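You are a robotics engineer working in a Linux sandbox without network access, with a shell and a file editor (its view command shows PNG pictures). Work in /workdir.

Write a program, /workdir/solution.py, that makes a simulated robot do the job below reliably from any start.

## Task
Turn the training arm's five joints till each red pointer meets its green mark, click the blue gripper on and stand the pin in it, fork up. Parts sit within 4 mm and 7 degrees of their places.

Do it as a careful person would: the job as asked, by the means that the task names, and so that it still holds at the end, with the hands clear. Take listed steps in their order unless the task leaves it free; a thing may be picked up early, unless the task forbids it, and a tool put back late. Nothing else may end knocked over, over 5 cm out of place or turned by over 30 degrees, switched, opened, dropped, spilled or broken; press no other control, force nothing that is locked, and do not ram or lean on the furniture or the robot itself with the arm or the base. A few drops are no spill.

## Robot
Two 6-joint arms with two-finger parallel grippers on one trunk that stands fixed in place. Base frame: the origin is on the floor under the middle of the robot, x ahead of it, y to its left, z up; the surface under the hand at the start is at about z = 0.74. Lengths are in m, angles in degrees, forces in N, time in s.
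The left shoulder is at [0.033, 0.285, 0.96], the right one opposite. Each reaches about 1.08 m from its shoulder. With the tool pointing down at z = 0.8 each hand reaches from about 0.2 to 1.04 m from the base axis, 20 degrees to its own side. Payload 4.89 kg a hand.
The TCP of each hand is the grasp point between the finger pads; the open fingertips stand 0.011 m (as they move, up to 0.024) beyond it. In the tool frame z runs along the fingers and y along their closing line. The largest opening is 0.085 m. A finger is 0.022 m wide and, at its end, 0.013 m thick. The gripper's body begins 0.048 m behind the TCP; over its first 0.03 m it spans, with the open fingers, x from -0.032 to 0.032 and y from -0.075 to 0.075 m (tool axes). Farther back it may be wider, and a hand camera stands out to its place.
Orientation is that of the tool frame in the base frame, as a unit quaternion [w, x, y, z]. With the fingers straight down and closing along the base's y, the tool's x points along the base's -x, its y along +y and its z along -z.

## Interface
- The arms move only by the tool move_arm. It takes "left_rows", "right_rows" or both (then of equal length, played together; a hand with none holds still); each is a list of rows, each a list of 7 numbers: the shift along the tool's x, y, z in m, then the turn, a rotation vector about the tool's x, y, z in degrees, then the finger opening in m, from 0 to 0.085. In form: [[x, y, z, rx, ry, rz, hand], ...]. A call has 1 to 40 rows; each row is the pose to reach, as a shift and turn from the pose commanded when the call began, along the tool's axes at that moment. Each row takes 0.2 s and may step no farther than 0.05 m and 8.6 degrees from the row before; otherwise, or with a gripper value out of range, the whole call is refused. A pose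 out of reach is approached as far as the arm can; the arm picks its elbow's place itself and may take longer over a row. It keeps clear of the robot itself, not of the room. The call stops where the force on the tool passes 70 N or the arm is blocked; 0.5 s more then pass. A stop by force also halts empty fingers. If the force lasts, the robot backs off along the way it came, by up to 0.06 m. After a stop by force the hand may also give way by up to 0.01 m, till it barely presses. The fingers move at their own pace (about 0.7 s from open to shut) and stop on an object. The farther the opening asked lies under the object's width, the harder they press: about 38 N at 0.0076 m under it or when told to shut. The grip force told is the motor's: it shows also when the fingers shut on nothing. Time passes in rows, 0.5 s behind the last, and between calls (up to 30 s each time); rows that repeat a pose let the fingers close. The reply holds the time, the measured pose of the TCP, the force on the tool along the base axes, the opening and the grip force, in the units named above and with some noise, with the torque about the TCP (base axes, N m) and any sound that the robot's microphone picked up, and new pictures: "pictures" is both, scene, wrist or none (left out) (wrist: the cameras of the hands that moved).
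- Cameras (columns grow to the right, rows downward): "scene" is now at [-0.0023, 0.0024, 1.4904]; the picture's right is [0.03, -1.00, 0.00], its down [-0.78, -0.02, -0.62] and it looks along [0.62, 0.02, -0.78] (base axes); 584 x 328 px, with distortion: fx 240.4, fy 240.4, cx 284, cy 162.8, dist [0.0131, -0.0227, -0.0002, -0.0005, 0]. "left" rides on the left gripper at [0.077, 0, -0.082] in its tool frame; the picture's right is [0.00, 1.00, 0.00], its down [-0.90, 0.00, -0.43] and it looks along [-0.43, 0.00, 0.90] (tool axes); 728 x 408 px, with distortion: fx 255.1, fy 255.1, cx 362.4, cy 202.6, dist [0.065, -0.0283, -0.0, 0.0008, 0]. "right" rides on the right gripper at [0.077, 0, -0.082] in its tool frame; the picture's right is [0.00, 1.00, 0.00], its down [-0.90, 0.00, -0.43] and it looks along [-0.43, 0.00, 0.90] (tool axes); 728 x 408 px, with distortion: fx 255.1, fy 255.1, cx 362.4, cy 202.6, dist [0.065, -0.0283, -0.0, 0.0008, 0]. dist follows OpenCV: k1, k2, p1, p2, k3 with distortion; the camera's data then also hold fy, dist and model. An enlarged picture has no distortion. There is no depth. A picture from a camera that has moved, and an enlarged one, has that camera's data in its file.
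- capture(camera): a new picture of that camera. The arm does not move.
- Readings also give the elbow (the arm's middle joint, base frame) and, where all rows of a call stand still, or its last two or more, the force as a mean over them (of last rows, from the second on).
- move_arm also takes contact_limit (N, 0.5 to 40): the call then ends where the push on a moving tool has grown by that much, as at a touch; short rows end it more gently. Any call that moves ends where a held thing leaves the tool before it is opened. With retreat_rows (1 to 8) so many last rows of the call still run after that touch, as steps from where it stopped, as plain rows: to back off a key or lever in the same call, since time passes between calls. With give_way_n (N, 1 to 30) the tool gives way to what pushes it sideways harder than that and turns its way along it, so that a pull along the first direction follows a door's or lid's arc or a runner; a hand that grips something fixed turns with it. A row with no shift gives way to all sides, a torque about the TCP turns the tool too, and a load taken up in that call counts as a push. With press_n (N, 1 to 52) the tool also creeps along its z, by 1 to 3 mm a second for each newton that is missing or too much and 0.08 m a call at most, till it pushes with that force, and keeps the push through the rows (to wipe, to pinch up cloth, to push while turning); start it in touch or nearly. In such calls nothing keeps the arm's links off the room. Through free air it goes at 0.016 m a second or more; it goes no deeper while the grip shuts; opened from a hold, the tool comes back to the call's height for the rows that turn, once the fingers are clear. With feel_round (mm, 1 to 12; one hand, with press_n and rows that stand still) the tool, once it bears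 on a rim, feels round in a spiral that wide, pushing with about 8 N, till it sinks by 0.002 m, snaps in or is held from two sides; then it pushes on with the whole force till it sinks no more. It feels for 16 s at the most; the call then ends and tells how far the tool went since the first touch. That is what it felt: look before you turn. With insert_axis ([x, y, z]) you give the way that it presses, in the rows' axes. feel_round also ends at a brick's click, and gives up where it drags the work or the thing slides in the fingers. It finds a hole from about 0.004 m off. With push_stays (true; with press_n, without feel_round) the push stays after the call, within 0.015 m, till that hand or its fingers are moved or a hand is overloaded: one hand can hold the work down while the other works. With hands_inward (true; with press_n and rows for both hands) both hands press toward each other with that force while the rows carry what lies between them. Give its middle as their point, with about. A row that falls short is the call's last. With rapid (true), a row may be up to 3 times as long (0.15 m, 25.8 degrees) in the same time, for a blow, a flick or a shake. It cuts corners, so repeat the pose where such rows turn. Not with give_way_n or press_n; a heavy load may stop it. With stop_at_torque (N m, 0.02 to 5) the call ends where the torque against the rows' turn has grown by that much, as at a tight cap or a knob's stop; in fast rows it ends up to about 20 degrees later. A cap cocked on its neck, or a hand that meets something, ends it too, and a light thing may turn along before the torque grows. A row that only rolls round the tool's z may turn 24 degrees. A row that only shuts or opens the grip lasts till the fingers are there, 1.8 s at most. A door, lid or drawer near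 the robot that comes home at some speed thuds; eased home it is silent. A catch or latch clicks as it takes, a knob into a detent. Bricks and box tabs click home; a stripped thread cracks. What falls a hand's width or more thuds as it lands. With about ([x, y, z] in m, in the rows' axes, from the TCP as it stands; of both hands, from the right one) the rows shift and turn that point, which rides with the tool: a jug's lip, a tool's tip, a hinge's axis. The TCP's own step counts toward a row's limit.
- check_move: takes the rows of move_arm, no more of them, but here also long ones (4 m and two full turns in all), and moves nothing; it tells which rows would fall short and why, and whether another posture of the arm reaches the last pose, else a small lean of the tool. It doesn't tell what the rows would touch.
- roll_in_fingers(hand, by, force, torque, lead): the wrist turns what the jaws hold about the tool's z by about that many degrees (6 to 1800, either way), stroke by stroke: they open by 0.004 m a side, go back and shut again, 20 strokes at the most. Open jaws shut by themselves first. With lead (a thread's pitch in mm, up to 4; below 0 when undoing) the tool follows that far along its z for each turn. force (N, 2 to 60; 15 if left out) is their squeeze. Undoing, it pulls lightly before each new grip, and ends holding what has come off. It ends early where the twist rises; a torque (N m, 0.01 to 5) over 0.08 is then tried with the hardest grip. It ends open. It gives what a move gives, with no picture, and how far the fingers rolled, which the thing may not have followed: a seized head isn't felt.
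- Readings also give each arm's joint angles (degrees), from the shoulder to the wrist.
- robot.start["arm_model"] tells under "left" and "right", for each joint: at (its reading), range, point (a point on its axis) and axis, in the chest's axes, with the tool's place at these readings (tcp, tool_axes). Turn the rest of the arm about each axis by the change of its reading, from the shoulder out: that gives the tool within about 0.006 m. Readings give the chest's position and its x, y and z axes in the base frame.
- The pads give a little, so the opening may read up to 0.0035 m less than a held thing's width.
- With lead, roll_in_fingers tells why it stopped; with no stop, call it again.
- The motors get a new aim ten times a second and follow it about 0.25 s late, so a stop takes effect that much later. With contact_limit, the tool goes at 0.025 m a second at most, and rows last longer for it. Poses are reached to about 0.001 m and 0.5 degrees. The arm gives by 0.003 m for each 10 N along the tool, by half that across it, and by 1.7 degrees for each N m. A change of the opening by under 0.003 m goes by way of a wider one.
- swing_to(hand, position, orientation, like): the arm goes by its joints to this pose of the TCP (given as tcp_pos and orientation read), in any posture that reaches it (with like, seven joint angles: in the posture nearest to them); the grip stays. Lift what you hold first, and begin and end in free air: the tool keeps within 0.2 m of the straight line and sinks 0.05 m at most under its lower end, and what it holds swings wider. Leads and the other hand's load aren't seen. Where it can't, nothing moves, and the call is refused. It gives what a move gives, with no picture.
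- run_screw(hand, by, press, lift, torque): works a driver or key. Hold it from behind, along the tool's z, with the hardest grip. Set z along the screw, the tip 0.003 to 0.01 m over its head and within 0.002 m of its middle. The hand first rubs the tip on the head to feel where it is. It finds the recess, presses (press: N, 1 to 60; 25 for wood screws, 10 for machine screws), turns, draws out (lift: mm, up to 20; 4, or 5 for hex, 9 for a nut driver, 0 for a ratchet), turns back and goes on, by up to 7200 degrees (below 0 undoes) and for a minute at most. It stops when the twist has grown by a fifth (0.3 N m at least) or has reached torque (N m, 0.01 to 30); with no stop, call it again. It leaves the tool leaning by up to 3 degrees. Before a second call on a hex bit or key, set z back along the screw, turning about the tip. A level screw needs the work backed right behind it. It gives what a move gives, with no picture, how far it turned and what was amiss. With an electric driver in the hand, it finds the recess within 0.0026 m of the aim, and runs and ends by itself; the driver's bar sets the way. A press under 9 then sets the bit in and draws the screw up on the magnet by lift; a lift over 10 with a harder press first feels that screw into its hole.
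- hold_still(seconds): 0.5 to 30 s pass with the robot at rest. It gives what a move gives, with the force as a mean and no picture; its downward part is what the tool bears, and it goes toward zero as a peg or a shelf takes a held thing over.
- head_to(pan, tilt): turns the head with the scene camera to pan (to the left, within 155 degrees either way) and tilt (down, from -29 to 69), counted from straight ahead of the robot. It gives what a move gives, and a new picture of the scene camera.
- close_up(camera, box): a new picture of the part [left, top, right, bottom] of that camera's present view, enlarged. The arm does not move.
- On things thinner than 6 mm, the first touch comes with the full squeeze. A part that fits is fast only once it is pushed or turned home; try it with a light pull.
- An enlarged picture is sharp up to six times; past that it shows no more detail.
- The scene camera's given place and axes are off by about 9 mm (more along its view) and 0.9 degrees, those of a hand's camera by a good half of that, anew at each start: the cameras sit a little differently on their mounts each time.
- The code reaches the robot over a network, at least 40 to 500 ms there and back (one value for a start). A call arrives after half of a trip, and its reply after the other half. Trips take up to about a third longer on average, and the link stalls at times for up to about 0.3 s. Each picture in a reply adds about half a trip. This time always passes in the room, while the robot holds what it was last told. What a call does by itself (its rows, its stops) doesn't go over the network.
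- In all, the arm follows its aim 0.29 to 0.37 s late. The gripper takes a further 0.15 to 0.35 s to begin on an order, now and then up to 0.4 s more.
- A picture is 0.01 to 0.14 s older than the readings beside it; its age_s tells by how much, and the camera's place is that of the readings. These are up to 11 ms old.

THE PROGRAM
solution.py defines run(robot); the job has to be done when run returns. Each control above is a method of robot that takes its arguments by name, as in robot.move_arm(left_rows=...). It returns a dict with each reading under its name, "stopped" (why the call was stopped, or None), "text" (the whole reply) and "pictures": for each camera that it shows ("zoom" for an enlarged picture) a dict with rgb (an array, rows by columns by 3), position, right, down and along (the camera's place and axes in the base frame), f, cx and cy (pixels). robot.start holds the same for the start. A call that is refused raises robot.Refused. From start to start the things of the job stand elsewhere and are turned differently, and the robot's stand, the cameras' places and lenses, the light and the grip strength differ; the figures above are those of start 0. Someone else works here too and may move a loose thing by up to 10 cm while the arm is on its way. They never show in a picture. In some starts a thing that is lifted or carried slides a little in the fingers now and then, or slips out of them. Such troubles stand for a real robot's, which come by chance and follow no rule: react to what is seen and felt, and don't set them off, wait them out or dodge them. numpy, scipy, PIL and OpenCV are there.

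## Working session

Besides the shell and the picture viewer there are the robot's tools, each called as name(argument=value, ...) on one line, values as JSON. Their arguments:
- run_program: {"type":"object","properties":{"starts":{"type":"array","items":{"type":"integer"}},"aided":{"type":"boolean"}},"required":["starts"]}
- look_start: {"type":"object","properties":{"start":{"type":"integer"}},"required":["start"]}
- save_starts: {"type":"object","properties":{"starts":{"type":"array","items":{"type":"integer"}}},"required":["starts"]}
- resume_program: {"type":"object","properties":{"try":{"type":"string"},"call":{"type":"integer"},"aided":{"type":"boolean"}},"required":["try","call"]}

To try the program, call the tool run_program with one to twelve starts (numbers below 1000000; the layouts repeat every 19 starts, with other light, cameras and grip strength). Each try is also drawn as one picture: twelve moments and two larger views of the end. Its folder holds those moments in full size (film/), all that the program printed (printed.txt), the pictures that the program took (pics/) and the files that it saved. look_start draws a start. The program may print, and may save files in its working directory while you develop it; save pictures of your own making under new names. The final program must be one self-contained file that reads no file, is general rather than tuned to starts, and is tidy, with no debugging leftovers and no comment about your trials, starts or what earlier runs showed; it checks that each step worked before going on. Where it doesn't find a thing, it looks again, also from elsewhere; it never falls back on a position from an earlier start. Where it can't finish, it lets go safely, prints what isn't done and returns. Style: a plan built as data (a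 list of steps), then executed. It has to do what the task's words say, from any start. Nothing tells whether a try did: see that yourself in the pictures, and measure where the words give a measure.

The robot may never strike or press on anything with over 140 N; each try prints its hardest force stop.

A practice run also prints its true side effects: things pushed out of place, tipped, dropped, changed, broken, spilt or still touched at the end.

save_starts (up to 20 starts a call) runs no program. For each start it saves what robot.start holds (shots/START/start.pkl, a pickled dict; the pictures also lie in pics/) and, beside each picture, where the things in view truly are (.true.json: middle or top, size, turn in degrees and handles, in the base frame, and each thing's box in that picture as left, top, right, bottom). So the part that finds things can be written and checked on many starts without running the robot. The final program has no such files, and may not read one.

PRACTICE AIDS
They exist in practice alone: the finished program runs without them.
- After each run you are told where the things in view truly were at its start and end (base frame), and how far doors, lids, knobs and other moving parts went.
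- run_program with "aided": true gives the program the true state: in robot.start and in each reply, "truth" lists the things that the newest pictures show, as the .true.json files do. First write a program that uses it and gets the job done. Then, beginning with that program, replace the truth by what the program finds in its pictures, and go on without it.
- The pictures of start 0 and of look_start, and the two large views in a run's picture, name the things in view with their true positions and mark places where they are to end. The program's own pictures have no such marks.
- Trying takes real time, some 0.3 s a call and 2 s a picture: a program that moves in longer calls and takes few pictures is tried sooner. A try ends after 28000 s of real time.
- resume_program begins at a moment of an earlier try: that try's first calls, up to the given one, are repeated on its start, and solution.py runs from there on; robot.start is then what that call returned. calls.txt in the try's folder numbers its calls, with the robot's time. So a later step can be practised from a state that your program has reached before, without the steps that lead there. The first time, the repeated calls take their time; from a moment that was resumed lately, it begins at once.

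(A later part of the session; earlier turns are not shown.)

```bash
cd /workdir && sed -n 1,400p src/e_job.py
```

```text
# ---------------------------------------------------------------- the job

class Job:
    """What is known of the bench, and the steps of the work."""

    TABLE = 0.74
    STAND_OFF = 0.06   # where a straight approach begins
    PLAY = 0.016       # how much wider than a thing the fingers open
    ON_MARK = 3.0      # degrees

    def __init__(self, robot):
        self.head = Head(robot)
        self.hands = [Hand(robot, "right"), Hand(robot, "left")]
        self.hand = self.hands[0]
        self.base = None
        self.angles = np.array(LEAFLET_ANGLES)
        self.unread = 0     # how many joints, from the turret on, may have moved since they were read
        self.views = []     # those of the last reading
        self.mounted = []
        self.loose = {}
        self.walls = np.zeros((0, 3))
        self.before = None  # a wide view of the bench while the pin stood in its block, and that pin
        self.setbacks = 0   # of the step in hand

    # what stands where

    @property
    def table(self):
        return self.TABLE if self.base is None else self.base[2, 3]

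    def flange(self, angles=None):
        return link_poses(self.base, self.angles if angles is None else angles)[5]

    def arm(self, angles=None, base=None, parts=None):
        """The training arm with the parts on it; what is not given is as it stands."""
        base, angles = self.base if base is None else base, self.angles if angles is None else angles
        flange = link_poses(base, angles)[5]
        return arm_solids(base, angles) + [solid for part in (self.mounted if parts is None else parts)
                                           for solid in placed(part.solids, flange @ part.seat)]

    def things(self, angles=None, without=None):
        return self.arm(angles) + [
            solid for name, solids in self.loose.items() if name != without for solid in solids]

    def obstacles(self, angles=None, without=None):
        return np.vstack([surface(self.things(angles, without)), surface(TRUNK, 0.06), self.walls])

    # getting about

    def route(self, goal):
        """Poses along a free way for the working hand to the goal, or None. A load is kept low."""
        hand = self.hand
        among = hand.outline(), self.obstacles(), self.table
        start, end = hand.solve(hand.aim, hand.joints), hand.solve(goal)
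        start = hand.joints if start is None else start
        if not hand.has_room(end, 0, *among):
            return None
        ends = [(hand.aim, hand.room(start, *among)), (goal, hand.room(end, *among))]
        vias = hand.detours(hand.aim, start) + hand.detours(goal, end)
        stops = np.array([start, end] + [via for via in vias if hand.has_room(via, 0, *among)])
        heights = np.array([hand.forward(stop)[0][2, 3] for stop in stops])
        tolls = 5 + 1000 * bool(hand.load) * np.maximum(heights - heights[:2].max(), 0)

        def leg(a, b, wanted):
            """The even way between two stops, slower where it is narrow; None if it is too narrow."""
            length, share, way = hand.span(a, b), 0.0, []
            while share < 1:
                joints = a + (b - a) * share
                way.append(hand.forward(joints)[0])
                gap = hand.room(joints, *among)
                if gap < min(wanted, *(least - 0.002 + apart(way[-1], pose)[0] / 8 for pose, least in ends)):
                    return None
                share += np.clip(gap, 0.006, 0.035) / length
            return way + [hand.forward(b)[0]]

        for wanted in (0.015, 0.008, 0.003) if hand.load else (0.025, 0.01, 0.003):
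            lengths, legs = norm(stops[:, None] - stops, axis=2) + tolls, {}
            while (before := dijkstra(lengths, indices=0, return_predecessors=True)[1])[1] >= 0:
                hops = [(before[1], 1)]
                while hops[0][0]:
                    hops.insert(0, (before[hops[0][0]], hops[0][0]))
                for hop in sorted(set(hops) - set(legs), key=min):
                    legs[hop] = leg(stops[hop[0]], stops[hop[1]], wanted)
                    if not legs[hop]:
                        break
                else:
                    if hand.allowed([stops[b] for _, b in hops]):
                        return [pose for hop in hops for pose in legs[hop]][1:-1] + [goal]
                    hop = max(hops, key=lambda hop: lengths[hop])
                lengths[hop] = 0
        return None

    def travel(self, goal):
        """Go to the goal; False, with nothing moved, if there is no free way."""
        way = self.route(goal)
        if way and not self.hand.follow(way):
            raise Stuck(f"the {self.hand.name} hand was stopped on its way")
        return bool(way)

    def go(self, goal):
        if not self.travel(goal):
            raise Stuck(f"the {self.hand.name} hand has no free way")

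    def stand_before(self, target, distance, bearing, slant):
        """Bring the hand's camera as near to that viewpoint as it can get, and open an empty hand wide."""
        hand = self.hand
        among = hand.outline() + finger_solids(Hand.WIDE), self.obstacles(), self.table
        for share, other, more in product((1, 0.7, 0.4), (0, -12, 12, -25), (0, 0.04, 0.09)):
            goal = hand.viewpoint(target, distance + more, bearing * share, slant + other)
            if hand.has_room(hand.solve(goal), 0.025, *among) and self.travel(goal):
                if not hand.load:
                    hand.set_fingers(Hand.WIDE)
                return True
        return False

    def use(self, hand):
        """Make this the working hand."""
        if hand is not self.hand:
            self.park()
            self.hand = hand
        if hand.base is None:
            self.calibrate()
        self.base = hand.base

    def is_parked(self):
        return apart(self.hand.pose, self.hand.home)[0] < 0.02

    def park(self):
        if not self.is_parked():
            self.go(self.hand.home)

    def clear_view(self):
        """Take both hands up and to the sides."""
        for hand in self.hands:
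            raised = shift(max(0.0, self.TABLE + 0.38 - hand.aim[2, 3]) * Z) @ hand.aim
            if not hand.follow(line(hand.aim, raised, 0.035) + line(raised, hand.home, 0.035)):
                raise Stuck(f"the {hand.name} hand did not get to its side")

    # measuring the training arm

    def fit_arm(self, camera, views, place, angle, mount, **options):
        """Fit the arm to a camera's views; return its base, its angles and the camera's mount.

        place and mount are spreads as (metres, degrees), angle in degrees.
        """
        def model(changes):
            for view in views:
                view.pose = view.given @ pose_of(camera.mount + changes[11:])
            return self.arm(self.angles + changes[6:11], self.base @ pose_of(changes[:6]))

        spread = np.r_[[place[0]] * 3, 0, 0, place[1], np.ones(5) * angle, np.repeat(mount, 3)]
        changes = fit(model, spread, views, **options)
        return self.base @ pose_of(changes[:6]), self.angles + changes[6:11], camera.mount + changes[11:]

    def link_support(self, views, link, angles):
        others = self.arm(angles)[len(arm_solids(self.base, angles)):]
        others += arm_solids(self.base, angles, [k for k in range(6) if k != link])
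        return support(arm_solids(self.base, angles, [link]), views, others)

    def arm_views(self, camera):
        poses = link_poses(self.base, self.angles)
        tip = [poses[4][:3, 3], moved(poses[5], (0, 0, 0.07 + 0.04 * len(self.mounted)))]
        return [camera.view([pose[:3, 3] for pose in poses] + tip, 0.05), camera.view(tip, 0.03)]

    def middle(self):
        return np.mean([pose[:3, 3] for pose in link_poses(self.base, self.angles)], axis=0)

    def find_arm(self):
        self.head.face(*[(0, 50), (20, 42), (-20, 42), (0, 62)][self.setbacks % 4])
        solids = arm_solids(np.eye(4), self.angles)
        wide = self.head.view(BENCH, 0)
        for guess in likeliest(wide, solids, arm_guesses(wide, self.TABLE), 0.025)[:3]:
            self.base = guess
            views = self.arm_views(self.head)[:1]
            self.base = fitted(solids, guess, views, (0.01, 0.01, 0.004, 0, 0, 6), spans=(0.015,))
            if support(self.arm(), views) > 0.4:
                self.walls = surroundings(wide, self.base, self.arm())
                return
        raise Stuck("the training arm is not to be seen")

    def calibrate(self):
        """Find the working hand's camera mount, and the arm, from views all round."""
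        hand, views = self.hand, []
        for bearing, slant in ((0, 40), (55, 45), (20, 8), (-55, 45)):
            if self.stand_before(self.middle(), 0.27, bearing, slant):
                views += self.arm_views(hand)
                if len(views) == 2:
                    self.base = self.fit_arm(hand, views[:1], (0.015, 2), 0, (0, 0), spans=(0.04, 0.012))[0]
        if len(views) < 6:
            raise Stuck(f"the {hand.name} hand cannot get round the training arm")
        self.base, _, hand.mount = self.fit_arm(hand, views[::2], (0.01, 2), 0, (0.005, 0.5), spans=(0.02, 0.008))
        self.base, self.angles, hand.mount = self.fit_arm(hand, views, (0.005, 1), 2, (0.003, 0.5))
        if not self.confirm_angles(views, 5):
            raise Stuck("the joints do not show clearly")
        hand.base = self.base

    def measure_arm(self):
        """Calibrate the first hand on the arm, and the head on what that hand found."""
        self.use(self.hands[0])
        self.park()
        views = self.arm_views(self.head)[:1]
        self.head.mount = self.fit_arm(self.head, views, (0, 0), 0, (0.006, 0.6), spans=(0.04, 0.012))[2]
        self.walls = surroundings(self.head.view(BENCH, 0), self.base, self.arm())

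    def shows(self, joint, views):
        """Whether the views bear out the joint's angle, by some link that it carries."""
        return any(self.link_support(views, link, self.angles) > 0.5 for link in range(joint + 1, 6))

    def confirm_angles(self, views, count):
        """Whether the views bear out the first so many joints; one that is not as thought is tried all round."""
        for joint in range(count):
            if not self.shows(joint, views):
                tries = [self.angles + change * np.eye(5)[joint] for change in sorted(range(-180, 180, 2), key=abs)]
                best = max(tries, key=lambda angles: self.link_support(views, joint + 1, angles))
                if self.link_support(views, joint + 1, best) < SURE:
                    return False
                self.angles = best
                self.angles = self.fit_arm(self.hand, views, (0.0004, 0.1), 2, (0, 0))[1]
        return True

    def near_seat(self, part, views, heights=(0,)):
        """Where the views show the part in or on its seat, or None."""
        below = self.mounted[:self.mounted.index(part)] if part in self.mounted else self.mounted
        others = self.arm(parts=below)
        seat = self.flange() @ part.seat
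        poses = [fitted(part.solids, seat @ shift(height * Z), views, (0.001, 0.001, 0.003, 2, 2, 4), others, seat)
                 for height in heights]
        pose, share = best_of(part.solids, poses, views, others)
        return pose if share > SURE else None

    def sits(self, part, views):
        """Whether the views show the part home in its seat."""
        pose = self.near_seat(part, views)
        return pose is not None and np.less(apart(self.flange() @ part.seat, pose), (0.0025, 6)).all()

    def is_read(self):
        return not self.unread

    def read_arm(self):
        """Measure the joint angles and see that the mounted parts sit; in doubt, from more sides."""
        views, spread = [], np.where(np.arange(5) < self.unread, 3, 0.1)
        for bearing in (0, 40, -40):
            if self.stand_before(self.middle(), 0.24 + 0.02 * self.setbacks, bearing, 45):
                views += self.arm_views(self.hand)
                self.angles = self.fit_arm(self.hand, views, (0.0004, 0.1), spread, (0, 0), reaches=WIDER)[1]
                if self.sits(self.mounted[-1], views) if self.mounted else self.shows(self.unread - 1, views):
                    break
        if not views:
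            raise Stuck("there is no free place to look at the training arm from")
        while self.mounted and not self.sits(self.mounted[-1], views):
            print(f"The {self.mounted.pop().name} does not sit in its place.")
        if not self.mounted and not self.confirm_angles(views, self.unread):
            print("The joints do not show clearly; going by what the hand felt.")
        self.unread, self.views = 0, views

    # gripping

    def fits(self, hand, tools, width, clouds, spare=0.0):
        """Whether the open hand has room at each pose, and on its way in there, among that pose's obstacles."""
        fingers, ways = finger_solids(width + self.PLAY), []
        for tool, cloud in zip(tools, clouds):
            stops = []
            for back in np.linspace(0, self.STAND_OFF, 4):
                stops.append(hand.solve(backed(tool, back), stops[-1] if stops else None))
                if not hand.has_room(stops[-1], 0.0025, fingers, cloud, self.table, spare):
                    return False
            ways.append([stops[-1], stops[0]])
        return all(map(hand.allowed, ways))

    def pick_one(self, options):
        """The first of the options; after setbacks, a later one."""
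        some = list(islice(options, 1 + self.setbacks // 2))
        return some[-1] if some else None

    def close_in(self, tool, width):
        """From the stand-off, go in and grip; return the force on the hand as it was in free air."""
        hand = self.hand
        hand.pause()
        free_force, stand_off = hand.force, hand.aim
        if not hand.glide(tool, 0.004, contact_limit=6):
            hand.follow(line(hand.aim, stand_off, 0.008))
            raise Stuck("the fingers touched something on their way in")
        hand.settle(tool)
        hand.set_fingers(0)
        if abs(hand.width - width + 0.001) > 0.004:
            raise Stuck("the fingers did not close on what they should")
        return free_force

    def let_go(self):
        hand = self.hand
        hand.load = None
        hand.set_fingers(hand.width + self.PLAY)
        hand.follow(line(hand.aim, backed(hand.aim, self.STAND_OFF), 0.008))

    # turning the joints

    def felt_angles(self, link, hold, guess):
        """The joint angles that the pose of the gripping hand implies."""
        def miss(angles):
            off = vector_of(inv(link_poses(self.base, angles)[link] @ hold) @ self.hand.pose)
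            return np.r_[off[:3] / MM, off[3:], (angles - guess) / 20]

        return least_squares(miss, guess).x

    def ways_to_turn(self, joint, aim):
        """Links to hold, with the hold, its width and the angles that one stroke then gets to.

        Long strokes and handy holds come first. The joints before this one are led onto their
        marks too, except by the mounted gripper, which that would pull off.
        """
        rest = aim - self.angles[joint]
        counts = sorted({int(abs(rest) / STROKES[joint] * finer) + 1 for finer in (1, 2, 4)})
        handles = FOREARM if joint < 3 else CAPPED_FLANGE if self.mounted else FLANGE
        for strokes, handle in product(counts, handles):
            goal = self.angles.copy()
            goal[joint] += rest / strokes
            if handles is not CAPPED_FLANGE:
                goal[:joint] = MARKS[:joint]
            stages = np.linspace(self.angles, goal, 4)
            frames = np.array([link_poses(self.base, angles)[handle.link] @ handle.frame for angles in stages])
            clouds = [self.obstacles(angles) for angles in stages]
            for grasp in sorted(grasps(handle.grip), key=lambda grasp: grasp.doubt + awkwardness(frames @ grasp.tool)):
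                if self.fits(self.hand, frames @ grasp.tool, grasp.width, clouds):
                    yield handle.link, handle.frame @ grasp.tool, grasp.width, goal

    def is_on_mark(self, joint):
        return abs(self.angles[joint] - MARKS[joint]) < self.ON_MARK

    def turn_joint(self, joint, aim=0.0):
        """Grip the arm and lead the joint one stroke towards the aim, which is its mark unless given."""
        self.empty_hand()
        self.use(self.hands[self.setbacks // 3 % 2])
        hand, choice = self.hand, self.pick_one(self.ways_to_turn(joint, aim))
        if not choice:
            raise Stuck(f"there is no room to turn the {JOINTS[joint]}")
        link, hold, width, goal = choice
        start = link_poses(self.base, self.angles)[link]
        hand.set_fingers(width + self.PLAY)
        self.go(backed(start @ hold, self.STAND_OFF))
        free_force = self.close_in(start @ hold, width)

        self.unread, lead, asked = link, inv(start) @ hand.aim, goal
        way = np.linspace(self.angles, goal, 2 + int(np.abs(goal - self.angles).max() / 2.5))[1:]
        for _ in range(4):
            poses = [link_poses(self.base, angles)[link] @ lead for angles in way]
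            went = hand.follow(poses + poses[-1:] * 2, contact_limit=30)
            self.angles = self.felt_angles(link, hold, goal)
            if not went:
                raise Stuck(f"the {JOINTS[joint]} resisted")
            if (np.abs(goal - self.angles) < (0.4, 0.4, 0.4, 0.7, 0.7)).all() or abs(goal[joint]) > self.ON_MARK:
                break
            asked = asked + np.clip(0.7 * (goal - self.angles), -1.5, 1.5)
            way = [asked]
        hand.relax(free_force)
        self.let_go()

    def offset(self, angles):
        """How far the pin's place is from where it is with every pointer on its mark."""
        ends = [moved(self.flange(some) @ PIN.seat, [0 * Z, 0.035 * Z]) for some in (angles, MARKS)]
        return norm(ends[0] - ends[1], axis=1).max()

    def is_true(self):
        too_late = bool(self.mounted or self.hand.load)
        return too_late or self.offset(self.angles) < 0.0012 and np.abs(self.angles - MARKS).max() < 1

    def true_up(self):
        """Take out what the joints are still off by, all at once, with the flange in the fingers."""
        self.turn_joint(4)

    def has_kept(self):
        return self.offset(self.angles) < 0.003

    def bring_back(self):
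        """Turn back the joint that takes the pin's place farthest off."""
        self.turn_joint(int(np.argmax([self.offset(alone) for alone in np.diag(self.angles)])))

    # finding the loose things

    def lookouts(self):
        """Cameras with a wide view of the bench, from one place after another."""
        for pan, tilt, aside in ((0, 50, 0), (10, 60, 0), (25, 45, 0.45)):
            self.park()
            self.head.face(pan, tilt)
            yield self.head, self.head.view(BENCH + aside * Y, 0)
        for x, y in ((0, 0.2), (0, -0.2), (-0.15, 0), (0.12, 0.05)):
            spot = moved(self.base, (x, y, 0))
            if self.stand_before(spot, 0.38, -200 * y, 15):
                yield self.hand, self.hand.view(spot, 0.2)

    def on_bench(self, places):
        """Those of the places that are not far from the training arm, set down on the bench."""
        x, y, z = self.base[:3, 3]
        return [np.r_[place[:2], z] for place in places if -0.32 < place[0] - x < 0.45 and -0.45 < place[1] - y < 0.7]

    def patches(self, view, colour, least, most):
        """Places under patches of that colour and size, the nearest to the arm first."""
        found = self.on_bench(spots(view, colour, self.table + 0.012, least, most))
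        return sorted(found, key=lambda place: norm(place - self.base[:3, 3]))[:4]

    def find_block(self, camera, wide):
```

```bash
cd /workdir && sed -n 401,790p src/e_job.py
```

```text
        for spot in self.patches(wide, "black", 0.04, 0.12):
            view = camera.view(spot + 0.02 * Z, 0.06)
            pose, share = best_match(view, BLOCK, turned_about(spot, whole=180), 0.024, self.arm())
            if share > SURE:
                self.loose["block"] = placed(BLOCK, pose)
                return pose
        return None

    def standing_at(self, part, camera, spot):
        view = camera.view(spot + 0.025 * Z, 0.04)
        pose, share = best_match(view, part.solids, turned_about(spot, whole=180), 0.012, self.things())
        return pose if share > FAIR else None

    def lying_at(self, part, camera, spot, span):
        """The part's likeliest pose near the spot, whichever way up it is, and how well it shows."""
        view, others = camera.view(spot + 0.02 * Z, 0.04 + span), self.things()
        poses = [pose for rest in part.rests for pose in turned_about(spot, rest)]
        pose, share = best_match(view, part.solids, poses, span, others)
        if camera is self.hand and FAINT < share < SURE:
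            return best_of(part.solids, [propped(part, pose, [view], others)], [view], others, IN_SIGHT)
        return pose, share

    def pin_suspects(self, camera, wide):
        """Places where the bench has changed, then those where something like the pin shows."""
        if self.before and apart(self.before[0].pose, wide.pose)[1] < 2:
            yield from self.on_bench(changes_since(self.before[0], wide, self.table + 0.009, self.before[1]))[:2]
        places = self.on_bench(specks(wide, self.table + 0.009, self.things()))[:8]
        matches = sorted((self.lying_at(PIN, camera, spot, 0.026) for spot in places), key=lambda match: -match[1])
        yield from self.on_bench(PIN.middle(pose) for pose, share in matches[:3] if share > FAINT)

    def look_closely(self, part, spot):
        self.use(self.hands[int(spot[1] > 0.2)])
        for bearing in (0, 60 * np.sign(self.base[1, 3] - spot[1])):
            if self.stand_before(spot, 0.2, bearing, 25):
                pose, share = self.lying_at(part, self.hand, spot, 0.02)
                if share > SURE:
                    return pose
        return None

    def sightings(self, part):
        """The part's pose, or None, from one look after another: on its seat, standing as usual, fallen over."""
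        yield self.near_seat(part, self.views, np.linspace(0, part.depth, 4))
        for camera, wide in self.lookouts():
            block = self.find_block(camera, wide)
            if part is GRIPPER:
                if block is not None:
                    self.loose[PIN.name] = placed(PIN.solids, block)
                suspects = self.patches(wide, "blue", 0.01, 0.05)
                if self.setbacks % 3 < 2:
                    yield from (self.standing_at(part, camera, spot) for spot in suspects)
            else:
                for x in HOLES if block is not None else ():
                    pose = self.standing_at(part, camera, moved(block, (x * MM, 0, HOLE_FLOOR)))
                    if pose is not None and not self.before:
                        self.before = wide, placed(part.solids, pose)
                    yield pose
                suspects = self.pin_suspects(camera, wide)
            yield from (self.look_closely(part, spot) for spot in suspects)

    def find(self, part):
        """The part's pose as it is now, with both hands at the sides."""
        self.loose.pop(part.name, None)
        pose = next((pose for pose in self.sightings(part) if pose is not None), None)
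        if pose is None:
            raise Stuck(f"the {part.name} is not to be seen")
        self.loose[part.name] = placed(part.solids, pose)
        self.park()
        return pose

    def side_views(self, part, pose):
        return [self.hand.view(surface(placed(part.solids, pose)), 0.012) for bearing in (-50, 50)
                if self.stand_before(part.middle(pose), 0.19, bearing, 30)]

    def look_again(self, part, pose, side_views):
        """From the stand-off, the part's exact pose."""
        others = self.things(without=part.name)
        view = self.hand.view(surface(placed(part.solids, pose)), 0.012)
        around = turned_about(pose[:3, 3], shift(-pose[:3, 3]) @ pose)
        matches = [best_match(view, part.solids, [pose], 0.003, others),
                   best_match(view, part.solids, around[-7:] + around[:8], 0.01, others)]
        pose, share = max(matches, key=lambda match: match[1])
        views = side_views + [view]
        if side_views and share > FAINT:
            level = fitted(part.solids, pose, views, ON_LEVEL, others, reaches=WIDER)
            pose = level if is_upright(level) else propped(part, level, views, others)
            share = max(share, support(placed(part.solids, pose), [view], others))
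        if share < SURE:
            raise Stuck(f"the {part.name} is no longer where it was")
        return pose

    # carrying a part

    def seats(self, part, angles=None):
        """The part's seat, both ways round."""
        return [self.flange(angles) @ part.seat @ turn(Z, yaw) for yaw in (0, 180)]

    def free_places(self, part, rests):
        """Poses for the part on bare bench, well away from everything, and handy for its seat."""
        cloud = np.vstack([self.obstacles(without=part.name), surface(self.arm(MARKS))])[:, :2]
        around = [moved(self.base, (x, y, 0)) for x in (-0.1, -0.03, 0.04) for y in (-0.24, -0.2, 0.2, 0.27)]
        around.sort(key=lambda spot: -min(0.13, norm(cloud - spot[:2], axis=1).min()))
        return [shift(spot) @ turn(Z, yaw) @ rest
                for rest in rests for spot in around[:3] for yaw in (90, 0, 180, 270)]

    def ways_to_carry(self, part, pose, targets, hands, angles=None):
        """Hands and grasps with room both at the part and at one of the targets, the handiest first."""
        others = self.obstacles(angles, without=part.name)
        cloud = np.vstack([others, surface(placed(part.solids, pose))])
        options = [grasp for grasp in part_grasps(part, pose) if tilt_of(pose @ grasp.tool) < 80]
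        rated = [(doubt + 1.5 * self.hand.blindness(tool) + awkwardness([pose @ tool, target @ tool]), g, t)
                 for g, (tool, _, doubt) in enumerate(options) for t, target in enumerate(targets)
                 if tilt_of(target @ tool) < 95]
        rated = sorted((cost + 25 * (hand.base is None), h, g, t) for h, hand in enumerate(hands) for cost, g, t in rated)

        @cache
        def reaches(hand, g, spare):
            return self.fits(hand, [pose @ options[g].tool], options[g].width, [cloud], spare)

        for spare, (_, h, g, t) in product((0.012, 0.0), rated):
            hand, (tool, width, _) = hands[h], options[g]
            if reaches(hand, g, spare) and self.fits(hand, [targets[t] @ tool], width, [others], spare):
                yield hand, tool, width

    def fetch(self, part, pose, targets):
        """Pick the part up so that it can be brought to one of the targets."""
        side_views, choice = [], None
        self.loose[part.name] = placed(part.solids, pose)
        for _ in range(4):
            choice = (choice and self.pick_one(self.ways_to_carry(part, pose, targets, [self.hand]))
                      or self.pick_one(self.ways_to_carry(part, pose, targets, self.hands)))
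            if not choice:
                raise Stuck(f"there is no room to grip the {part.name}")
            hand, hold, width = choice
            side_views = side_views if hand is self.hand else []
            self.use(hand)
            if not side_views and (tilt_of(pose @ hold) > 20 or not is_upright(pose)):
                side_views = self.side_views(part, pose)
            hand.set_fingers(width + self.PLAY)
            self.go(backed(pose @ hold, self.STAND_OFF))
            planned, pose = pose, self.look_again(part, pose, side_views)
            self.loose[part.name] = placed(part.solids, pose)
            hold = min((grasp.tool for grasp in part_grasps(part, pose)),
                       key=lambda tool: np.dot(apart(hold, tool), (2000, 1)))
            near = np.less(apart(planned, pose), (0.004, 8)).all()
            if near and self.fits(hand, [pose @ hold], width, [self.obstacles()]):
                break
        else:
            raise Stuck(f"the {part.name} does not stay where it is seen")
        hand.follow(line(hand.aim, backed(pose @ hold, self.STAND_OFF)))
        self.close_in(pose @ hold, width)
        hand.load, self.views = (part, inv(hold)), []
        del self.loose[part.name]
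        hand.follow(line(hand.aim, shift(0.03 * Z) @ hand.aim, 0.003))
        self.check_load()

    def check_load(self):
        if self.hand.width < Hand.EMPTY:
            raise Stuck(f"the {self.hand.load[0].name} slipped out of the fingers")

    def bring(self, targets, height):
        """Carry the load to that height over the handiest target at which the hand has room; return that one."""
        hand, cloud = self.hand, self.obstacles()
        for target in sorted(targets, key=lambda target: round(awkwardness([hand.carrying(target)]))):
            tool = hand.carrying(target)
            if self.fits(hand, [tool], hand.width, [cloud]) and self.travel(shift(height * Z) @ tool):
                return target
        raise Stuck(f"there is no room to bring the {hand.load[0].name} where it should go")

    def put_down(self, places):
        hand, part = self.hand, self.hand.load[0]
        place = self.bring(places, 0.03)
        self.look_at_load()
        hand.settle(shift(0.015 * Z) @ hand.carrying(place))
        if hand.glide(shift(0.003 * Z) @ hand.carrying(place), 0.001, contact_limit=4):
            hand.glide(shift(-0.002 * Z) @ hand.carrying(place), 0.0004, contact_limit=2)
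        self.loose[part.name] = placed(part.solids, place)
        self.let_go()

    def empty_hand(self):
        if self.hand.load:
            part = self.hand.load[0]
            self.put_down(self.free_places(part, part.rests[:2]))

    def within_reach(self, part, pose):
        """Whether the part can be taken from there to its seat once the joints are on their marks."""
        return any(self.ways_to_carry(part, pose, self.seats(part, MARKS), self.hands, MARKS))

    def set_aside(self, part, pose):
        """Move the part to a free place within reach of its seat; if the arm hangs over it, swing that away first."""
        rests = part.rests[:2] + [inv(footprint(part, pose)[0])]

        @cache
        def good_places(rest):
            return [place for place in self.free_places(part, [rests[rest]]) if self.within_reach(part, place)]

        for swing, rest in product((0, -50, 50), range(3)):
            places, angles = good_places(rest), self.angles + swing * np.eye(5)[0]
            if any(self.ways_to_carry(part, pose, places, self.hands, angles)):
                if swing:
                    self.turn_joint(0, angles[0])
                    self.read_arm()
                    self.park()
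                self.fetch(part, pose, places)
                self.put_down(places)
                return
        raise Stuck(f"there is no room to grip the {part.name}")

    def make_room(self):
        """If the turned arm would hang over the blue gripper, set that aside first."""
        self.empty_hand()
        pose = self.find(GRIPPER)
        if not self.within_reach(GRIPPER, pose):
            self.set_aside(GRIPPER, pose)

    # mounting a part

    def look_at_load(self, *points):
        """Measure how the part lies in the fingers, in a view that also shows the points.

        Returns the view, or None if the part does not show clearly in it.
        """
        hand, others = self.hand, self.things()
        part, held = hand.load
        view = hand.view(np.vstack([surface(placed(part.solids, hand.pose @ held)), *points]), 0.012)
        self.check_load()

        def refit(pose, spread=(0.0007, 0.0004, 0.0004, 0.3, 0.1, 0.3), **options):
            return fitted(part.solids, pose, [view], spread, others, hand.pose, **options)

        def snug(pose):
            return refit(rolled(pose, view, others, 10)) if part is PIN else pose

        pose, share = best_of(part.solids, [snug(refit(hand.pose @ held))], [view], others)
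        if share < 0.78:
            slid = [refit(hand.pose @ turn(Y, angle) @ held, (0.004, 0.0004, 0.004, 0.5, 5, 0.5), spans=(0.016,))
                    for angle in range(-48, 49, 8)]
            slid, better = best_of(part.solids, [snug(best_of(part.solids, slid, [view], others)[0])], [view], others)
            if better > share + 0.08:
                pose, share = slid, better
        if share < FAIR:
            return None
        hand.load = part, inv(hand.pose) @ pose
        return view

    def sight(self, seat):
        """Measure, in one picture, the held part and its seat; return where the seat really is."""
        hand = self.hand
        part, held = hand.load
        view = self.look_at_load(moved(seat, (0, 0, -0.02)))
        if view is None:
            raise Stuck(f"the {part.name} does not show clearly in the fingers")
        if (np.abs(vector_of(inv(held) @ hand.load[1])) > (0.004, 0.004, 0.004, 6, 6, 18)).any():
            raise Stuck(f"the {part.name} slid in the fingers")
        near = self.arm()[len(arm_solids(self.base, self.angles, range(4))):]
        cover = placed(part.solids, hand.pose @ hand.load[1])
        return fitted(placed(near, inv(seat)), seat, [view], (0.001, 0.001, 0.0002, 0, 0, 0), cover)

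    def feel_home(self, seat):
        """Lower the held part in small steps, following where the seat's rim pushes it; whether it went home."""
        hand, part, bumps = self.hand, self.hand.load[0], 0
        hand.pause(1.5)
        free_force = hand.force
        for _ in range(70):
            height = (inv(seat) @ hand.pose @ hand.load[1])[2, 3]
            push = (hand.force - free_force) @ seat[:3, :3]
            last_bit = height < 0.002
            bumped = push[2] > (5.5 if last_bit and part.clicks else 2.8)
            if "snap" in hand.sounds if part.clicks else height < 0.0003 or bumped and last_bit:
                return True
            bumps += bumped
            if bumps > 5 or height < -0.003:
                break
            if norm(push[:2]) > (0.8 if bumped else 1.5):
                seat = seat @ shift(np.clip(0.00025 * push, -0.0007, 0.0007) * (1, 1, 0))
            step = 0.0008 if bumped else -0.0005 if last_bit else -0.001
            hand.nudge(hand.carrying(seat @ shift(height * Z)), shift(step * seat[:3, 2]))
            self.check_load()
        hand.follow(line(hand.aim, shift((part.depth + 0.01 - height) * seat[:3, 2]) @ hand.aim, 0.002))
        return False

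    def insert(self):
        """Bring the held part over its seat, aim it by sight, lower it home and let go."""
        hand, part = self.hand, self.hand.load[0]
        expected = self.bring(self.seats(part), part.depth + 0.02)
        for gap in (0.006, 0.003):
            seat = self.sight(expected)
            hand.settle(hand.carrying(seat @ shift((part.depth + gap) * Z)))
        self.unread = 5
        if not self.feel_home(self.sight(expected)):
            raise Stuck(f"the {part.name} did not go home")
        self.let_go()
        self.mounted.append(part)

    def is_mounted(self, part):
        return part in self.mounted

    def mount(self, part):
        if self.setbacks % 4 == 3 or self.hand.load and self.hand.load[0] is not part:
            self.empty_hand()
        if not self.hand.load:
            pose = self.find(part)
            if not self.within_reach(part, pose):
                self.set_aside(part, pose)
                return
            self.fetch(part, pose, self.seats(part))
        self.insert()

    # setbacks

    def recover(self):
        """Let go of whatever is gripped but not carried, and have the joints read anew."""
        hand = self.hand
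        hand.pause(1.5)
        if hand.load and hand.width < Hand.EMPTY:
            hand.load = None
            hand.set_fingers(self.PLAY)
        if not hand.load and not hand.opening:
            self.let_go()
        if hand.base is not None:
            self.unread = 5

    def leave_safely(self):
        for action in (self.empty_hand, self.park) if self.base is not None else ():
            try:
                action()
            except (Stuck, self.hand.robot.Refused) as reason:
                print(f"While clearing the hands: {reason}.")


# ---------------------------------------------------------------- the plan

# check tells whether the step holds; one without is done once its action has gone through.
# A step is carried out up to `runs` times; the work goes on without one that is not `needed`.
Step = namedtuple("Step", "words action check details runs needed", defaults=(None, (), 10, True))

PLAN = [
    Step("take the hands out of view", Job.clear_view),
    Step("find the training arm", Job.find_arm),
    Step("measure the training arm", Job.measure_arm),
    Step("read the joints", Job.read_arm, Job.is_read, runs=100),
    Step("get the blue gripper out of the arm's way", Job.make_room, runs=4, needed=False),
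    *(Step(f"turn the {name} to its mark", Job.turn_joint, Job.is_on_mark, (joint,))
      for joint, name in enumerate(JOINTS)),
    Step("true the joints up", Job.true_up, Job.is_true, runs=3, needed=False),
    Step("bring back joints that gave way", Job.bring_back, Job.has_kept, runs=5, needed=False),
    Step("click the blue gripper on", Job.mount, Job.is_mounted, (GRIPPER,), runs=12),
    Step("stand the pin in the gripper", Job.mount, Job.is_mounted, (PIN,), runs=12),
    Step("take the hands clear", Job.park, Job.is_parked),
]
MOST_SETBACKS = 10


def execute(plan, job):
    """Always carry out the first step that does not hold; return the steps that are left undone."""
    runs, setbacks = Counter(), Counter()

    def holds(step):
        return step.check(job, *step.details) if step.check else runs[step.words] > setbacks[step.words]

    def spent(step):
        return runs[step.words] >= step.runs or setbacks[step.words] >= MOST_SETBACKS

    def next_step():
        return next((step for step in plan if not holds(step) and (step.needed or not spent(step))), None)

    while (step := next_step()) and not spent(step):
        runs[step.words] += 1
        job.setbacks = setbacks[step.words]
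        try:
            step.action(job, *step.details)
        except (Stuck, job.hand.robot.Refused) as reason:
            print(f"While trying to {step.words}: {reason}.")
            setbacks[step.words] += 1
            job.recover()
    if step:
        job.leave_safely()
    return [step for step in plan if step.needed and not holds(step)]


def run(robot):
    undone = execute(PLAN, Job(robot))
    if undone:
        print("Not done: " + "; ".join(step.words for step in undone) + ".")
    else:
        print("Done: the pointers are on their marks, the gripper is on and the pin stands in it.")
```

```bash
cd /workdir && cat dev/hook.py dev/heldcases.py dev/drops.py dev/lg.sh dev/st.py; ls runs | tail -5; nproc
```

```text
# ======================= dev logging
import pickle, time
np.set_printoptions(precision=2, suppress=True, linewidth=200)
LOG = open('log.txt', 'w')
KEEP = []
def log(*a):
    print(*a, file=LOG, flush=True)
def keep(tag, view, solids, others=()):
    im = view.rgb[..., ::-1].copy()
    for p in view.edges(solids + unlined(others), 0.0015).pixel:
        cv2.circle(im, tuple(int(round(v * 16)) for v in p), 10, (0, 255, 255), -1, cv2.LINE_AA, 4)
    if view.rgb.shape[1] > 600: im = cv2.rotate(im, cv2.ROTATE_180)
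    cv2.putText(im, tag, (3, 14), 0, 0.5, (0, 0, 255), 1)
    cv2.imwrite(f'ov_{len(KEEP):03d}.jpg', im); KEEP.append(tag)
    return len(KEEP) - 1
def wrap(cls, name, after=None, before=None):
    f = getattr(cls, name) if cls else globals()[name]
    def g(*a, **k):
        if before: before(*a, **k)
        r = f(*a, **k)
        if after: after(r, *a, **k)
        return r
    g.__name__ = name
    setattr(cls, name, g) if cls else globals().__setitem__(name, g)
def v6(p):
    v = vector_of(p); return np.r_[v[:3] * 1000, v[3:]]
TRUE = {}
NOW = [0]; LAST = ['']
def seen(r, hand, reply):
    NOW[0] = reply.get('t', NOW[0])
    for k in reply.get('truth') or []: TRUE[k['name']] = k
    if reply.get('stopped'): log('   STOPPED', reply['stopped'][:150], hand.force)
    LAST[0] = reply['text']
    if 'heard:' in reply['text'] and 'snap' in reply['text'] or 'pop' in reply['text'] or 'thud' in reply['text']:
        log('   heard', [l for l in reply['text'].splitlines() if l.startswith('heard')])
wrap(Hand, 'note', seen)
wrap(Hand, 'follow', lambda r, h, poses, **k: r or log('   SHORT', h.name, len(poses), v6(poses[-1]), v6(h.pose), h.joints, LAST[0][:400].replace('\n', ' | ')))
wrap(Job, 'recover', None, lambda j: log('   RECOVER', j.setbacks))
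wrap(Job, 'calibrate', lambda r, j: log('calibrated', j.hand.name, v6(j.base), j.angles, j.hand.mount * [1000, 1000, 1000, 1, 1, 1]))
wrap(Job, 'read_arm', lambda r, j: log('angles', j.angles, 'offset %.1f' % (j.offset(j.angles) * 1000), 'support', np.array([j.link_support(j.views, k, j.angles) or 0 for k in range(6)]), len(j.views) // 2, keep('arm', j.views[-2], j.arm()), keep('arm', j.views[-1], j.arm())))
wrap(Job, 'felt_angles', lambda r, j, *a: log('   felt', r, 'F', j.hand.force))
wrap(Job, 'close_in', lambda r, j, tool, w: log('grip', j.hand.name, 'tilt %.0f' % tilt_of(tool), 'w', w, j.hand.width, 'F', j.hand.force - r, j.hand.joints.round()))
wrap(None, 'best_match', lambda r, view, solids, poses, span, others=(), **k: log('match', len(solids), len(poses), None if r[0] is None else v6(r[0]), '%.2f' % r[1], None if r[0] is None else keep('match', view, placed(solids, r[0]), others)))
_look = Job.look_at_load
def look(j, *a):
    h = j.hand; held = h.load[1]; views = []
    f = h.view
    h.view = lambda *b: views.append(f(*b)) or views[-1]
    try:
        return _look(j, *a)
    finally:
        del h.view
        if h.load and views:
            P = placed(h.load[0].solids, h.pose @ h.load[1])
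            pickle.dump(plain(dict(view=views[-1], tool=h.pose, held=held, part=h.load[0], width=h.width, others=j.arm())), open(f'held_{len(KEEP):03d}.pkl', 'wb'))
            log('sight held', v6(inv(held) @ h.load[1]), 'support %.2f' % support(P, views[-1:], j.arm()), 'w', h.width, keep('sight', views[-1], P + j.arm()))
Job.look_at_load = look
SEAT = []
wrap(Job, 'sight', lambda r, j, seat: (log('      seat', (r[:3, 3] - seat[:3, 3]) * 1000), SEAT.__setitem__(slice(None), [r])))
def loaded(r, j):
    if SEAT and j.hand.load:
        log('   at', v6(inv(SEAT[0]) @ j.hand.pose @ j.hand.load[1])[:3].round(1), 'F', j.hand.force, *j.hand.sounds)
wrap(Job, 'check_load', loaded)
wrap(Job, 'let_go', lambda *a: SEAT.clear())
wrap(Job, 'near_seat', lambda r, j, part, views, *a: r is not None and log('near seat', part.name, v6(inv(j.flange() @ part.seat) @ r)))
def found(r, j, part):
    t = TRUE.get({'pin': 'sample clevis pin'}.get(part.name, part.name), {})
    log('FOUND', part.name, (part.middle(r) * 1000).round(1), 'axis', r[:3, 2], 'true', t.get('centre'), 't', NOW[0])
wrap(Job, 'find', found)
wrap(Job, 'set_aside', lambda *a: log('SET ASIDE'))
wrap(Job, 'look_again', lambda r, j, part, *a: log('again', (part.middle(r) * 1000).round(1), 'axis', r[:3, 2]))
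wrap(None, 'changes_since', lambda r, *a: log('changes', r[:5, :2].round(2).tolist()))
_print = print
def print(*a, **k):
    _print(*a, **k)
    if not k: _print('PRINT', *a, file=LOG, flush=True)

# ---- state snapshots for resuming
CALLS = [0]
class Counting:
    def __init__(s, robot): s._r = robot; s.start = robot.start; s.Refused = robot.Refused
    def __getattr__(s, name):
        f = getattr(s._r, name)
        def g(**k):
            CALLS[0] += 1
            r = f(**k)
            if name == 'check_move' and 'fall short' in r['text'] and VERBOSE: log('   check', r['text'][:330].replace('\n', ' '))
            return r
        return g
VERBOSE = False
PARTS = {p.name: p for p in (GRIPPER, PIN)}
def plain(v):
    if isinstance(v, Part): return ('#part', v.name)
    if isinstance(v, Solid): return ('#solid', tuple(v))
    if isinstance(v, View): return ('#view', dict(jpg=cv2.imencode('.png', v.rgb)[1], f=v.focal, c=v.centre + .5, pose=v.pose))
    if isinstance(v, (list, tuple)): return type(v)(plain(x) for x in v)
    if isinstance(v, dict): return {k: (np.zeros(x.shape[:2], np.uint8) if k == 'rgb' else plain(x)) for k, x in v.items()}
    return v
def unplain(v):
    if isinstance(v, tuple) and len(v) == 2 and isinstance(v[0], str) and v[0] == '#view':
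        d = v[1]; P = d['pose']
        return View(dict(rgb=cv2.imdecode(d['jpg'], 1), f=d['f'], cx=d['c'][0], cy=d['c'][1], position=P[:3, 3], right=P[:3, 0], down=P[:3, 1], along=P[:3, 2]), np.zeros(6))
    if isinstance(v, tuple) and len(v) == 2 and isinstance(v[0], str) and v[0][0] == '#': return PARTS[v[1]] if v[0] == '#part' else Solid(*v[1])
    if isinstance(v, (list, tuple)): return type(v)(unplain(x) for x in v)
    if isinstance(v, dict): return {k: unplain(x) for k, x in v.items()}
    return v
COUNT = [0]
def snapshot(j, words):
    f = lambda o: plain({k: ([] if k == 'views' else v) for k, v in o.__dict__.items() if k not in ('robot', 'head', 'hands', 'hand')})
    COUNT[0] += 1
    log('==', COUNT[0], words, 't', NOW[0], 'cpu', round(time.process_time()), 'call', CALLS[0])
    pickle.dump(dict(job=f(j), head=f(j.head), hands=[f(h) for h in j.hands], hand=j.hands.index(j.hand), calls=CALLS[0], done=list(DONE)),
                open(f'state_{COUNT[0]}.pkl', 'wb'))
DONE = set()
def logged(step):
    def action(j, *a):
        snapshot(j, step.words); getattr(j, step.action.__name__)(*a)
        if not step.check: DONE.add(step.words)
    return step._replace(action=action)
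PLAN = [logged(s) for s in PLAN]
def restore(robot, s):
    def make(cls, d):
        o = cls.__new__(cls); o.__dict__.update(unplain(d)); o.robot = robot; return o
    j = make(Job, s['job']); j.head = make(Head, s['head']); j.hands = [make(Hand, h) for h in s['hands']]; j.hand = j.hands[s['hand']]
    CALLS[0] = s['calls']; DONE.update(s['done'])
    return j
STATE = None
EXPERIMENT = None
_run = run
def run(robot):
    robot = Counting(robot)
    if STATE is None: return _run(robot)
    import base64, zlib
    s = pickle.loads(zlib.decompress(base64.b64decode(STATE))); j = restore(robot, s)
    if EXPERIMENT and EXPERIMENT(j, robot): return
    print('left', [step.words for step in execute([step for step in PLAN if step.words not in DONE], j)])
exec(open('/workdir/dev/st.py').read())
import re
def cases():
  for s in (19,29,35,36,37,23,24):
    run=f'023_start{s}'; L=open(f'runs/{run}/log.txt').read()
    n=int(re.findall(r'== (\d+) stand',L)[-1]); j=state(run,n)
    g=re.findall(r'grip (\w+) tilt (\d+) w 0.018',L)[-1]; h=j.hands[g[0]=='left']
    if g[0]=='left': h.mount=np.array([float(x) for x in re.findall(r'calibrated left.*\[(.*?)\]',L)[-1].split()])*[.001,.001,.001,1,1,1]
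    fs=sorted(glob.glob(f'runs/{run}/pics/*_zoom.png'))[-3:]
    for f in fs:
        p=load(f); tool=camera_pose(p)@inv(h.eye)
        v=View(p,h.mount,placed(finger_solids(0.0174),tool))
        holds=[inv(x.tool) for x in grasps(PIN.grip) if abs(tilt_of(x.tool)-int(g[1]))<2 and x.doubt<-30]
        seat=j.flange()@PIN.seat
        held=min(holds,key=lambda H:min(apart(tool@H,seat@turn(Z,y))[1] for y in (0,180)))
        yield s,j,v,tool,held
if __name__=='__main__':
  for s,j,v,tool,held in cases():
    others=j.arm()
    def snug(pose): return fitted(PIN.solids,pose,[v],(0.0007, 0.0004, 0.0004, 0.3, 0.1, 0.3),others,tool)
    p0=snug(tool@held); out=[]
    for roll in range(-30,31,10):
        p=p0@turn(Z,roll); p=fitted(PIN.solids,p,[v],(0,0,0,0,0,8),others,p); p=snug(p);  p=fitted(PIN.solids,p,[v],(0,0,0,0,0,8),others,p)
        out.append('%5.1f:%2.0f'%(vector_of(inv(tool@held)@p)[5],100*support(placed(PIN.solids,p),[v],others)))
    print(s,'%.2f'%support(placed(PIN.solids,p0),[v],others),*out)

# ======================= test: let the part fall on the way, several times a try
DROPS = {'blue gripper': 2, 'pin': 3}
class Dropped(Exception): pass
RNG = [None]
_bring = Job.bring
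def bring(j, targets, height):
    h = j.hand; name = h.load[0].name
    if targets[0][2, 3] < 0.85 or not DROPS[name]: return _bring(j, targets, height)
    if RNG[0] is None: RNG[0] = np.random.default_rng(int(h.pose[0, 3] * 1e6))
    def follow(poses, **k):
        DROPS[name] -= 1
        n = RNG[0].integers(1, len(poses))
        Hand.follow(h, poses[:n], **k)
        log('DROP', name, n, 'of', len(poses), 'at', v6(h.pose @ h.load[1])[:3] - v6(j.base)[:3])
        h.opening = min(0.085, h.width + 0.01); h.load = None
        Hand.follow(h, poses[n:n + 4]); raise Dropped
    h.follow = follow
    try: return _bring(j, targets, height)
    finally: del h.follow
Job.bring = bring
_mount = Job.mount
def mount(j, part):
    try: _mount(j, part)
    except Dropped: j.recover()
Job.mount = mount
PLAN = [s._replace(runs=25) if s.runs == 12 else s for s in PLAN]
MOST_SETBACKS = 4
#!/bin/sh
# lg.sh run from-pattern lines : compact log
sed -n "/$2/,\$p" /workdir/runs/$1/log.txt | cut -c1-${4:-150} | grep -v '^near seat\|^match 3' | head -${3:-60} | awk '/^   at/{printf "%s;", substr($0,7); next}{print ""; printf "%s", $0}' | sed 's/  */ /g; s/\[ /[/g; s/ \]/]/g'; echo
"""load a saved state offline: j = state('022_start18', 34)"""
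exec(open('/workdir/dev/lib.py').read())
PARTS = {p.name: p for p in (GRIPPER, PIN)}
def unplain(v):
    if isinstance(v, tuple) and len(v) == 2 and isinstance(v[0], str) and v[0] == '#view':
        d = v[1]; P = d['pose']
        return View(dict(rgb=cv2.imdecode(d['jpg'], 1), f=d['f'], cx=d['c'][0], cy=d['c'][1], position=P[:3, 3], right=P[:3, 0], down=P[:3, 1], along=P[:3, 2]), np.zeros(6))
    if isinstance(v, tuple) and len(v) == 2 and isinstance(v[0], str) and v[0][0] == '#': return PARTS[v[1]] if v[0] == '#part' else Solid(*v[1])
    if isinstance(v, (list, tuple)): return type(v)(unplain(x) for x in v)
    if isinstance(v, dict): return {k: unplain(x) for k, x in v.items()}
    return v
def state(run,n):
    s=pickle.load(open(f'/workdir/runs/{run}/state_{n}.pkl','rb'))
    def make(cls,d):
        o=cls.__new__(cls); o.__dict__.update(unplain(d)); o.robot=None; return o
    j=make(Job,s['job']); j.head=make(Head,s['head']); j.hands=[make(Hand,h) for h in s['hands']]; j.hand=j.hands[s['hand']]
    return j
Hand.allowed=lambda *a:True
023_start29
023_start33
023_start35
023_start36
023_start37
2
```

```bash
cd /workdir && cat dev/lib.py | head -40; ls dev
```

```text
import glob,json,pickle,sys
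exec(''.join(open(f).read() for f in sorted(glob.glob('/workdir/src/*.py'))))
def load(path):
    p=json.load(open(path.replace('.png','.json'))); p['rgb']=cv2.imread(path)[...,::-1].copy(); return p
def asview(rgb,f,c,given,mount=np.zeros(6)):
    return View(dict(rgb=rgb,f=f,cx=c[0]+.5,cy=c[1]+.5,position=given[:3,3],right=given[:3,0],down=given[:3,1],along=given[:3,2]),mount)
def draw(view,solids,step=0.002,col=(0,255,255),im=None,k=1,all_edges=False):
    if im is None: im=cv2.resize(view.rgb[...,::-1],None,fx=k,fy=k,interpolation=cv2.INTER_CUBIC)
    if all_edges: solids=[s._replace(edges=['side','top','foot']) for s in solids]
    e=view.edges(solids,step)
    for p in e.pixel: cv2.circle(im,tuple(int(round(v*16)) for v in (p+.5)*k-.5),10,col,-1,cv2.LINE_AA,4)
    return im
def sheet(out,ims,cols,scale=1.0):
    H=max(i.shape[0] for i in ims);W=max(i.shape[1] for i in ims)
    ims=[cv2.copyMakeBorder(i,0,H-i.shape[0],0,W-i.shape[1],cv2.BORDER_CONSTANT) for i in ims]
    while len(ims)%cols: ims.append(np.zeros_like(ims[0]))
    m=np.vstack([np.hstack(ims[i:i+cols]) for i in range(0,len(ims),cols)])
    if scale!=1: m=cv2.resize(m,None,fx=scale,fy=scale,interpolation=cv2.INTER_AREA)
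    cv2.imwrite(out,m)
def truth(start):
    out={}
    for c in('left','right','scene'):
        for k in json.load(open(f'/workdir/shots/{start%19}/pics/000_{c}.true.json'))['things']: out[k['name']]=k
    return out
class Fake:
    class Refused(Exception): pass
    def __init__(s,n): s.start=pickle.load(open(f'/workdir/shots/{n%19}/start.pkl','rb'))
BASES={0:(.655,-.01),9:(.655,-.01),1:(.555,-.06),13:(.555,-.06),16:(.555,-.06),2:(.605,-.11),3:(.555,-.11),12:(.555,-.11),18:(.555,-.11),4:(.805,-.16),8:(.805,-.16),5:(.455,-.11),6:(.455,-.11),7:(.505,-.06),11:(.505,-.06),17:(.505,-.06),10:(.505,-.11),14:(.605,-.01),15:(.555,-.16)}
def fakejob(n):
    j=Job(Fake(n)); j.base=shift((*BASES[n],0.7393)); t=truth(n)
    L=t.get('leaflet') or truth(4)['leaflet']
    P=shift((*L['centre'][:2],0.74))@turn(Z,L['yaw']+90)
    j.walls=moved(P,[(-0.097,y,z) for y in np.arange(-.21,.21,.008) for z in np.arange(0,.3,.015)])
    return j,t
np.set_printoptions(precision=3,suppress=True,linewidth=200)
base.py
drops.py
dry.py
drydrop.py
e1.py
e2.py
e3.py
e4.py
e5.py
e6.py
e7.py
e8.py
ed.py
fit.py
g2.py
g3.py
geo.py
heldcases.py
hook.py
kin.py
lg.sh
lib.py
mont.py
pins.py
resume.py
src_020
src_022
st.py
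sup.py
t1.py
t2.py
t3.py
x.pkl
```

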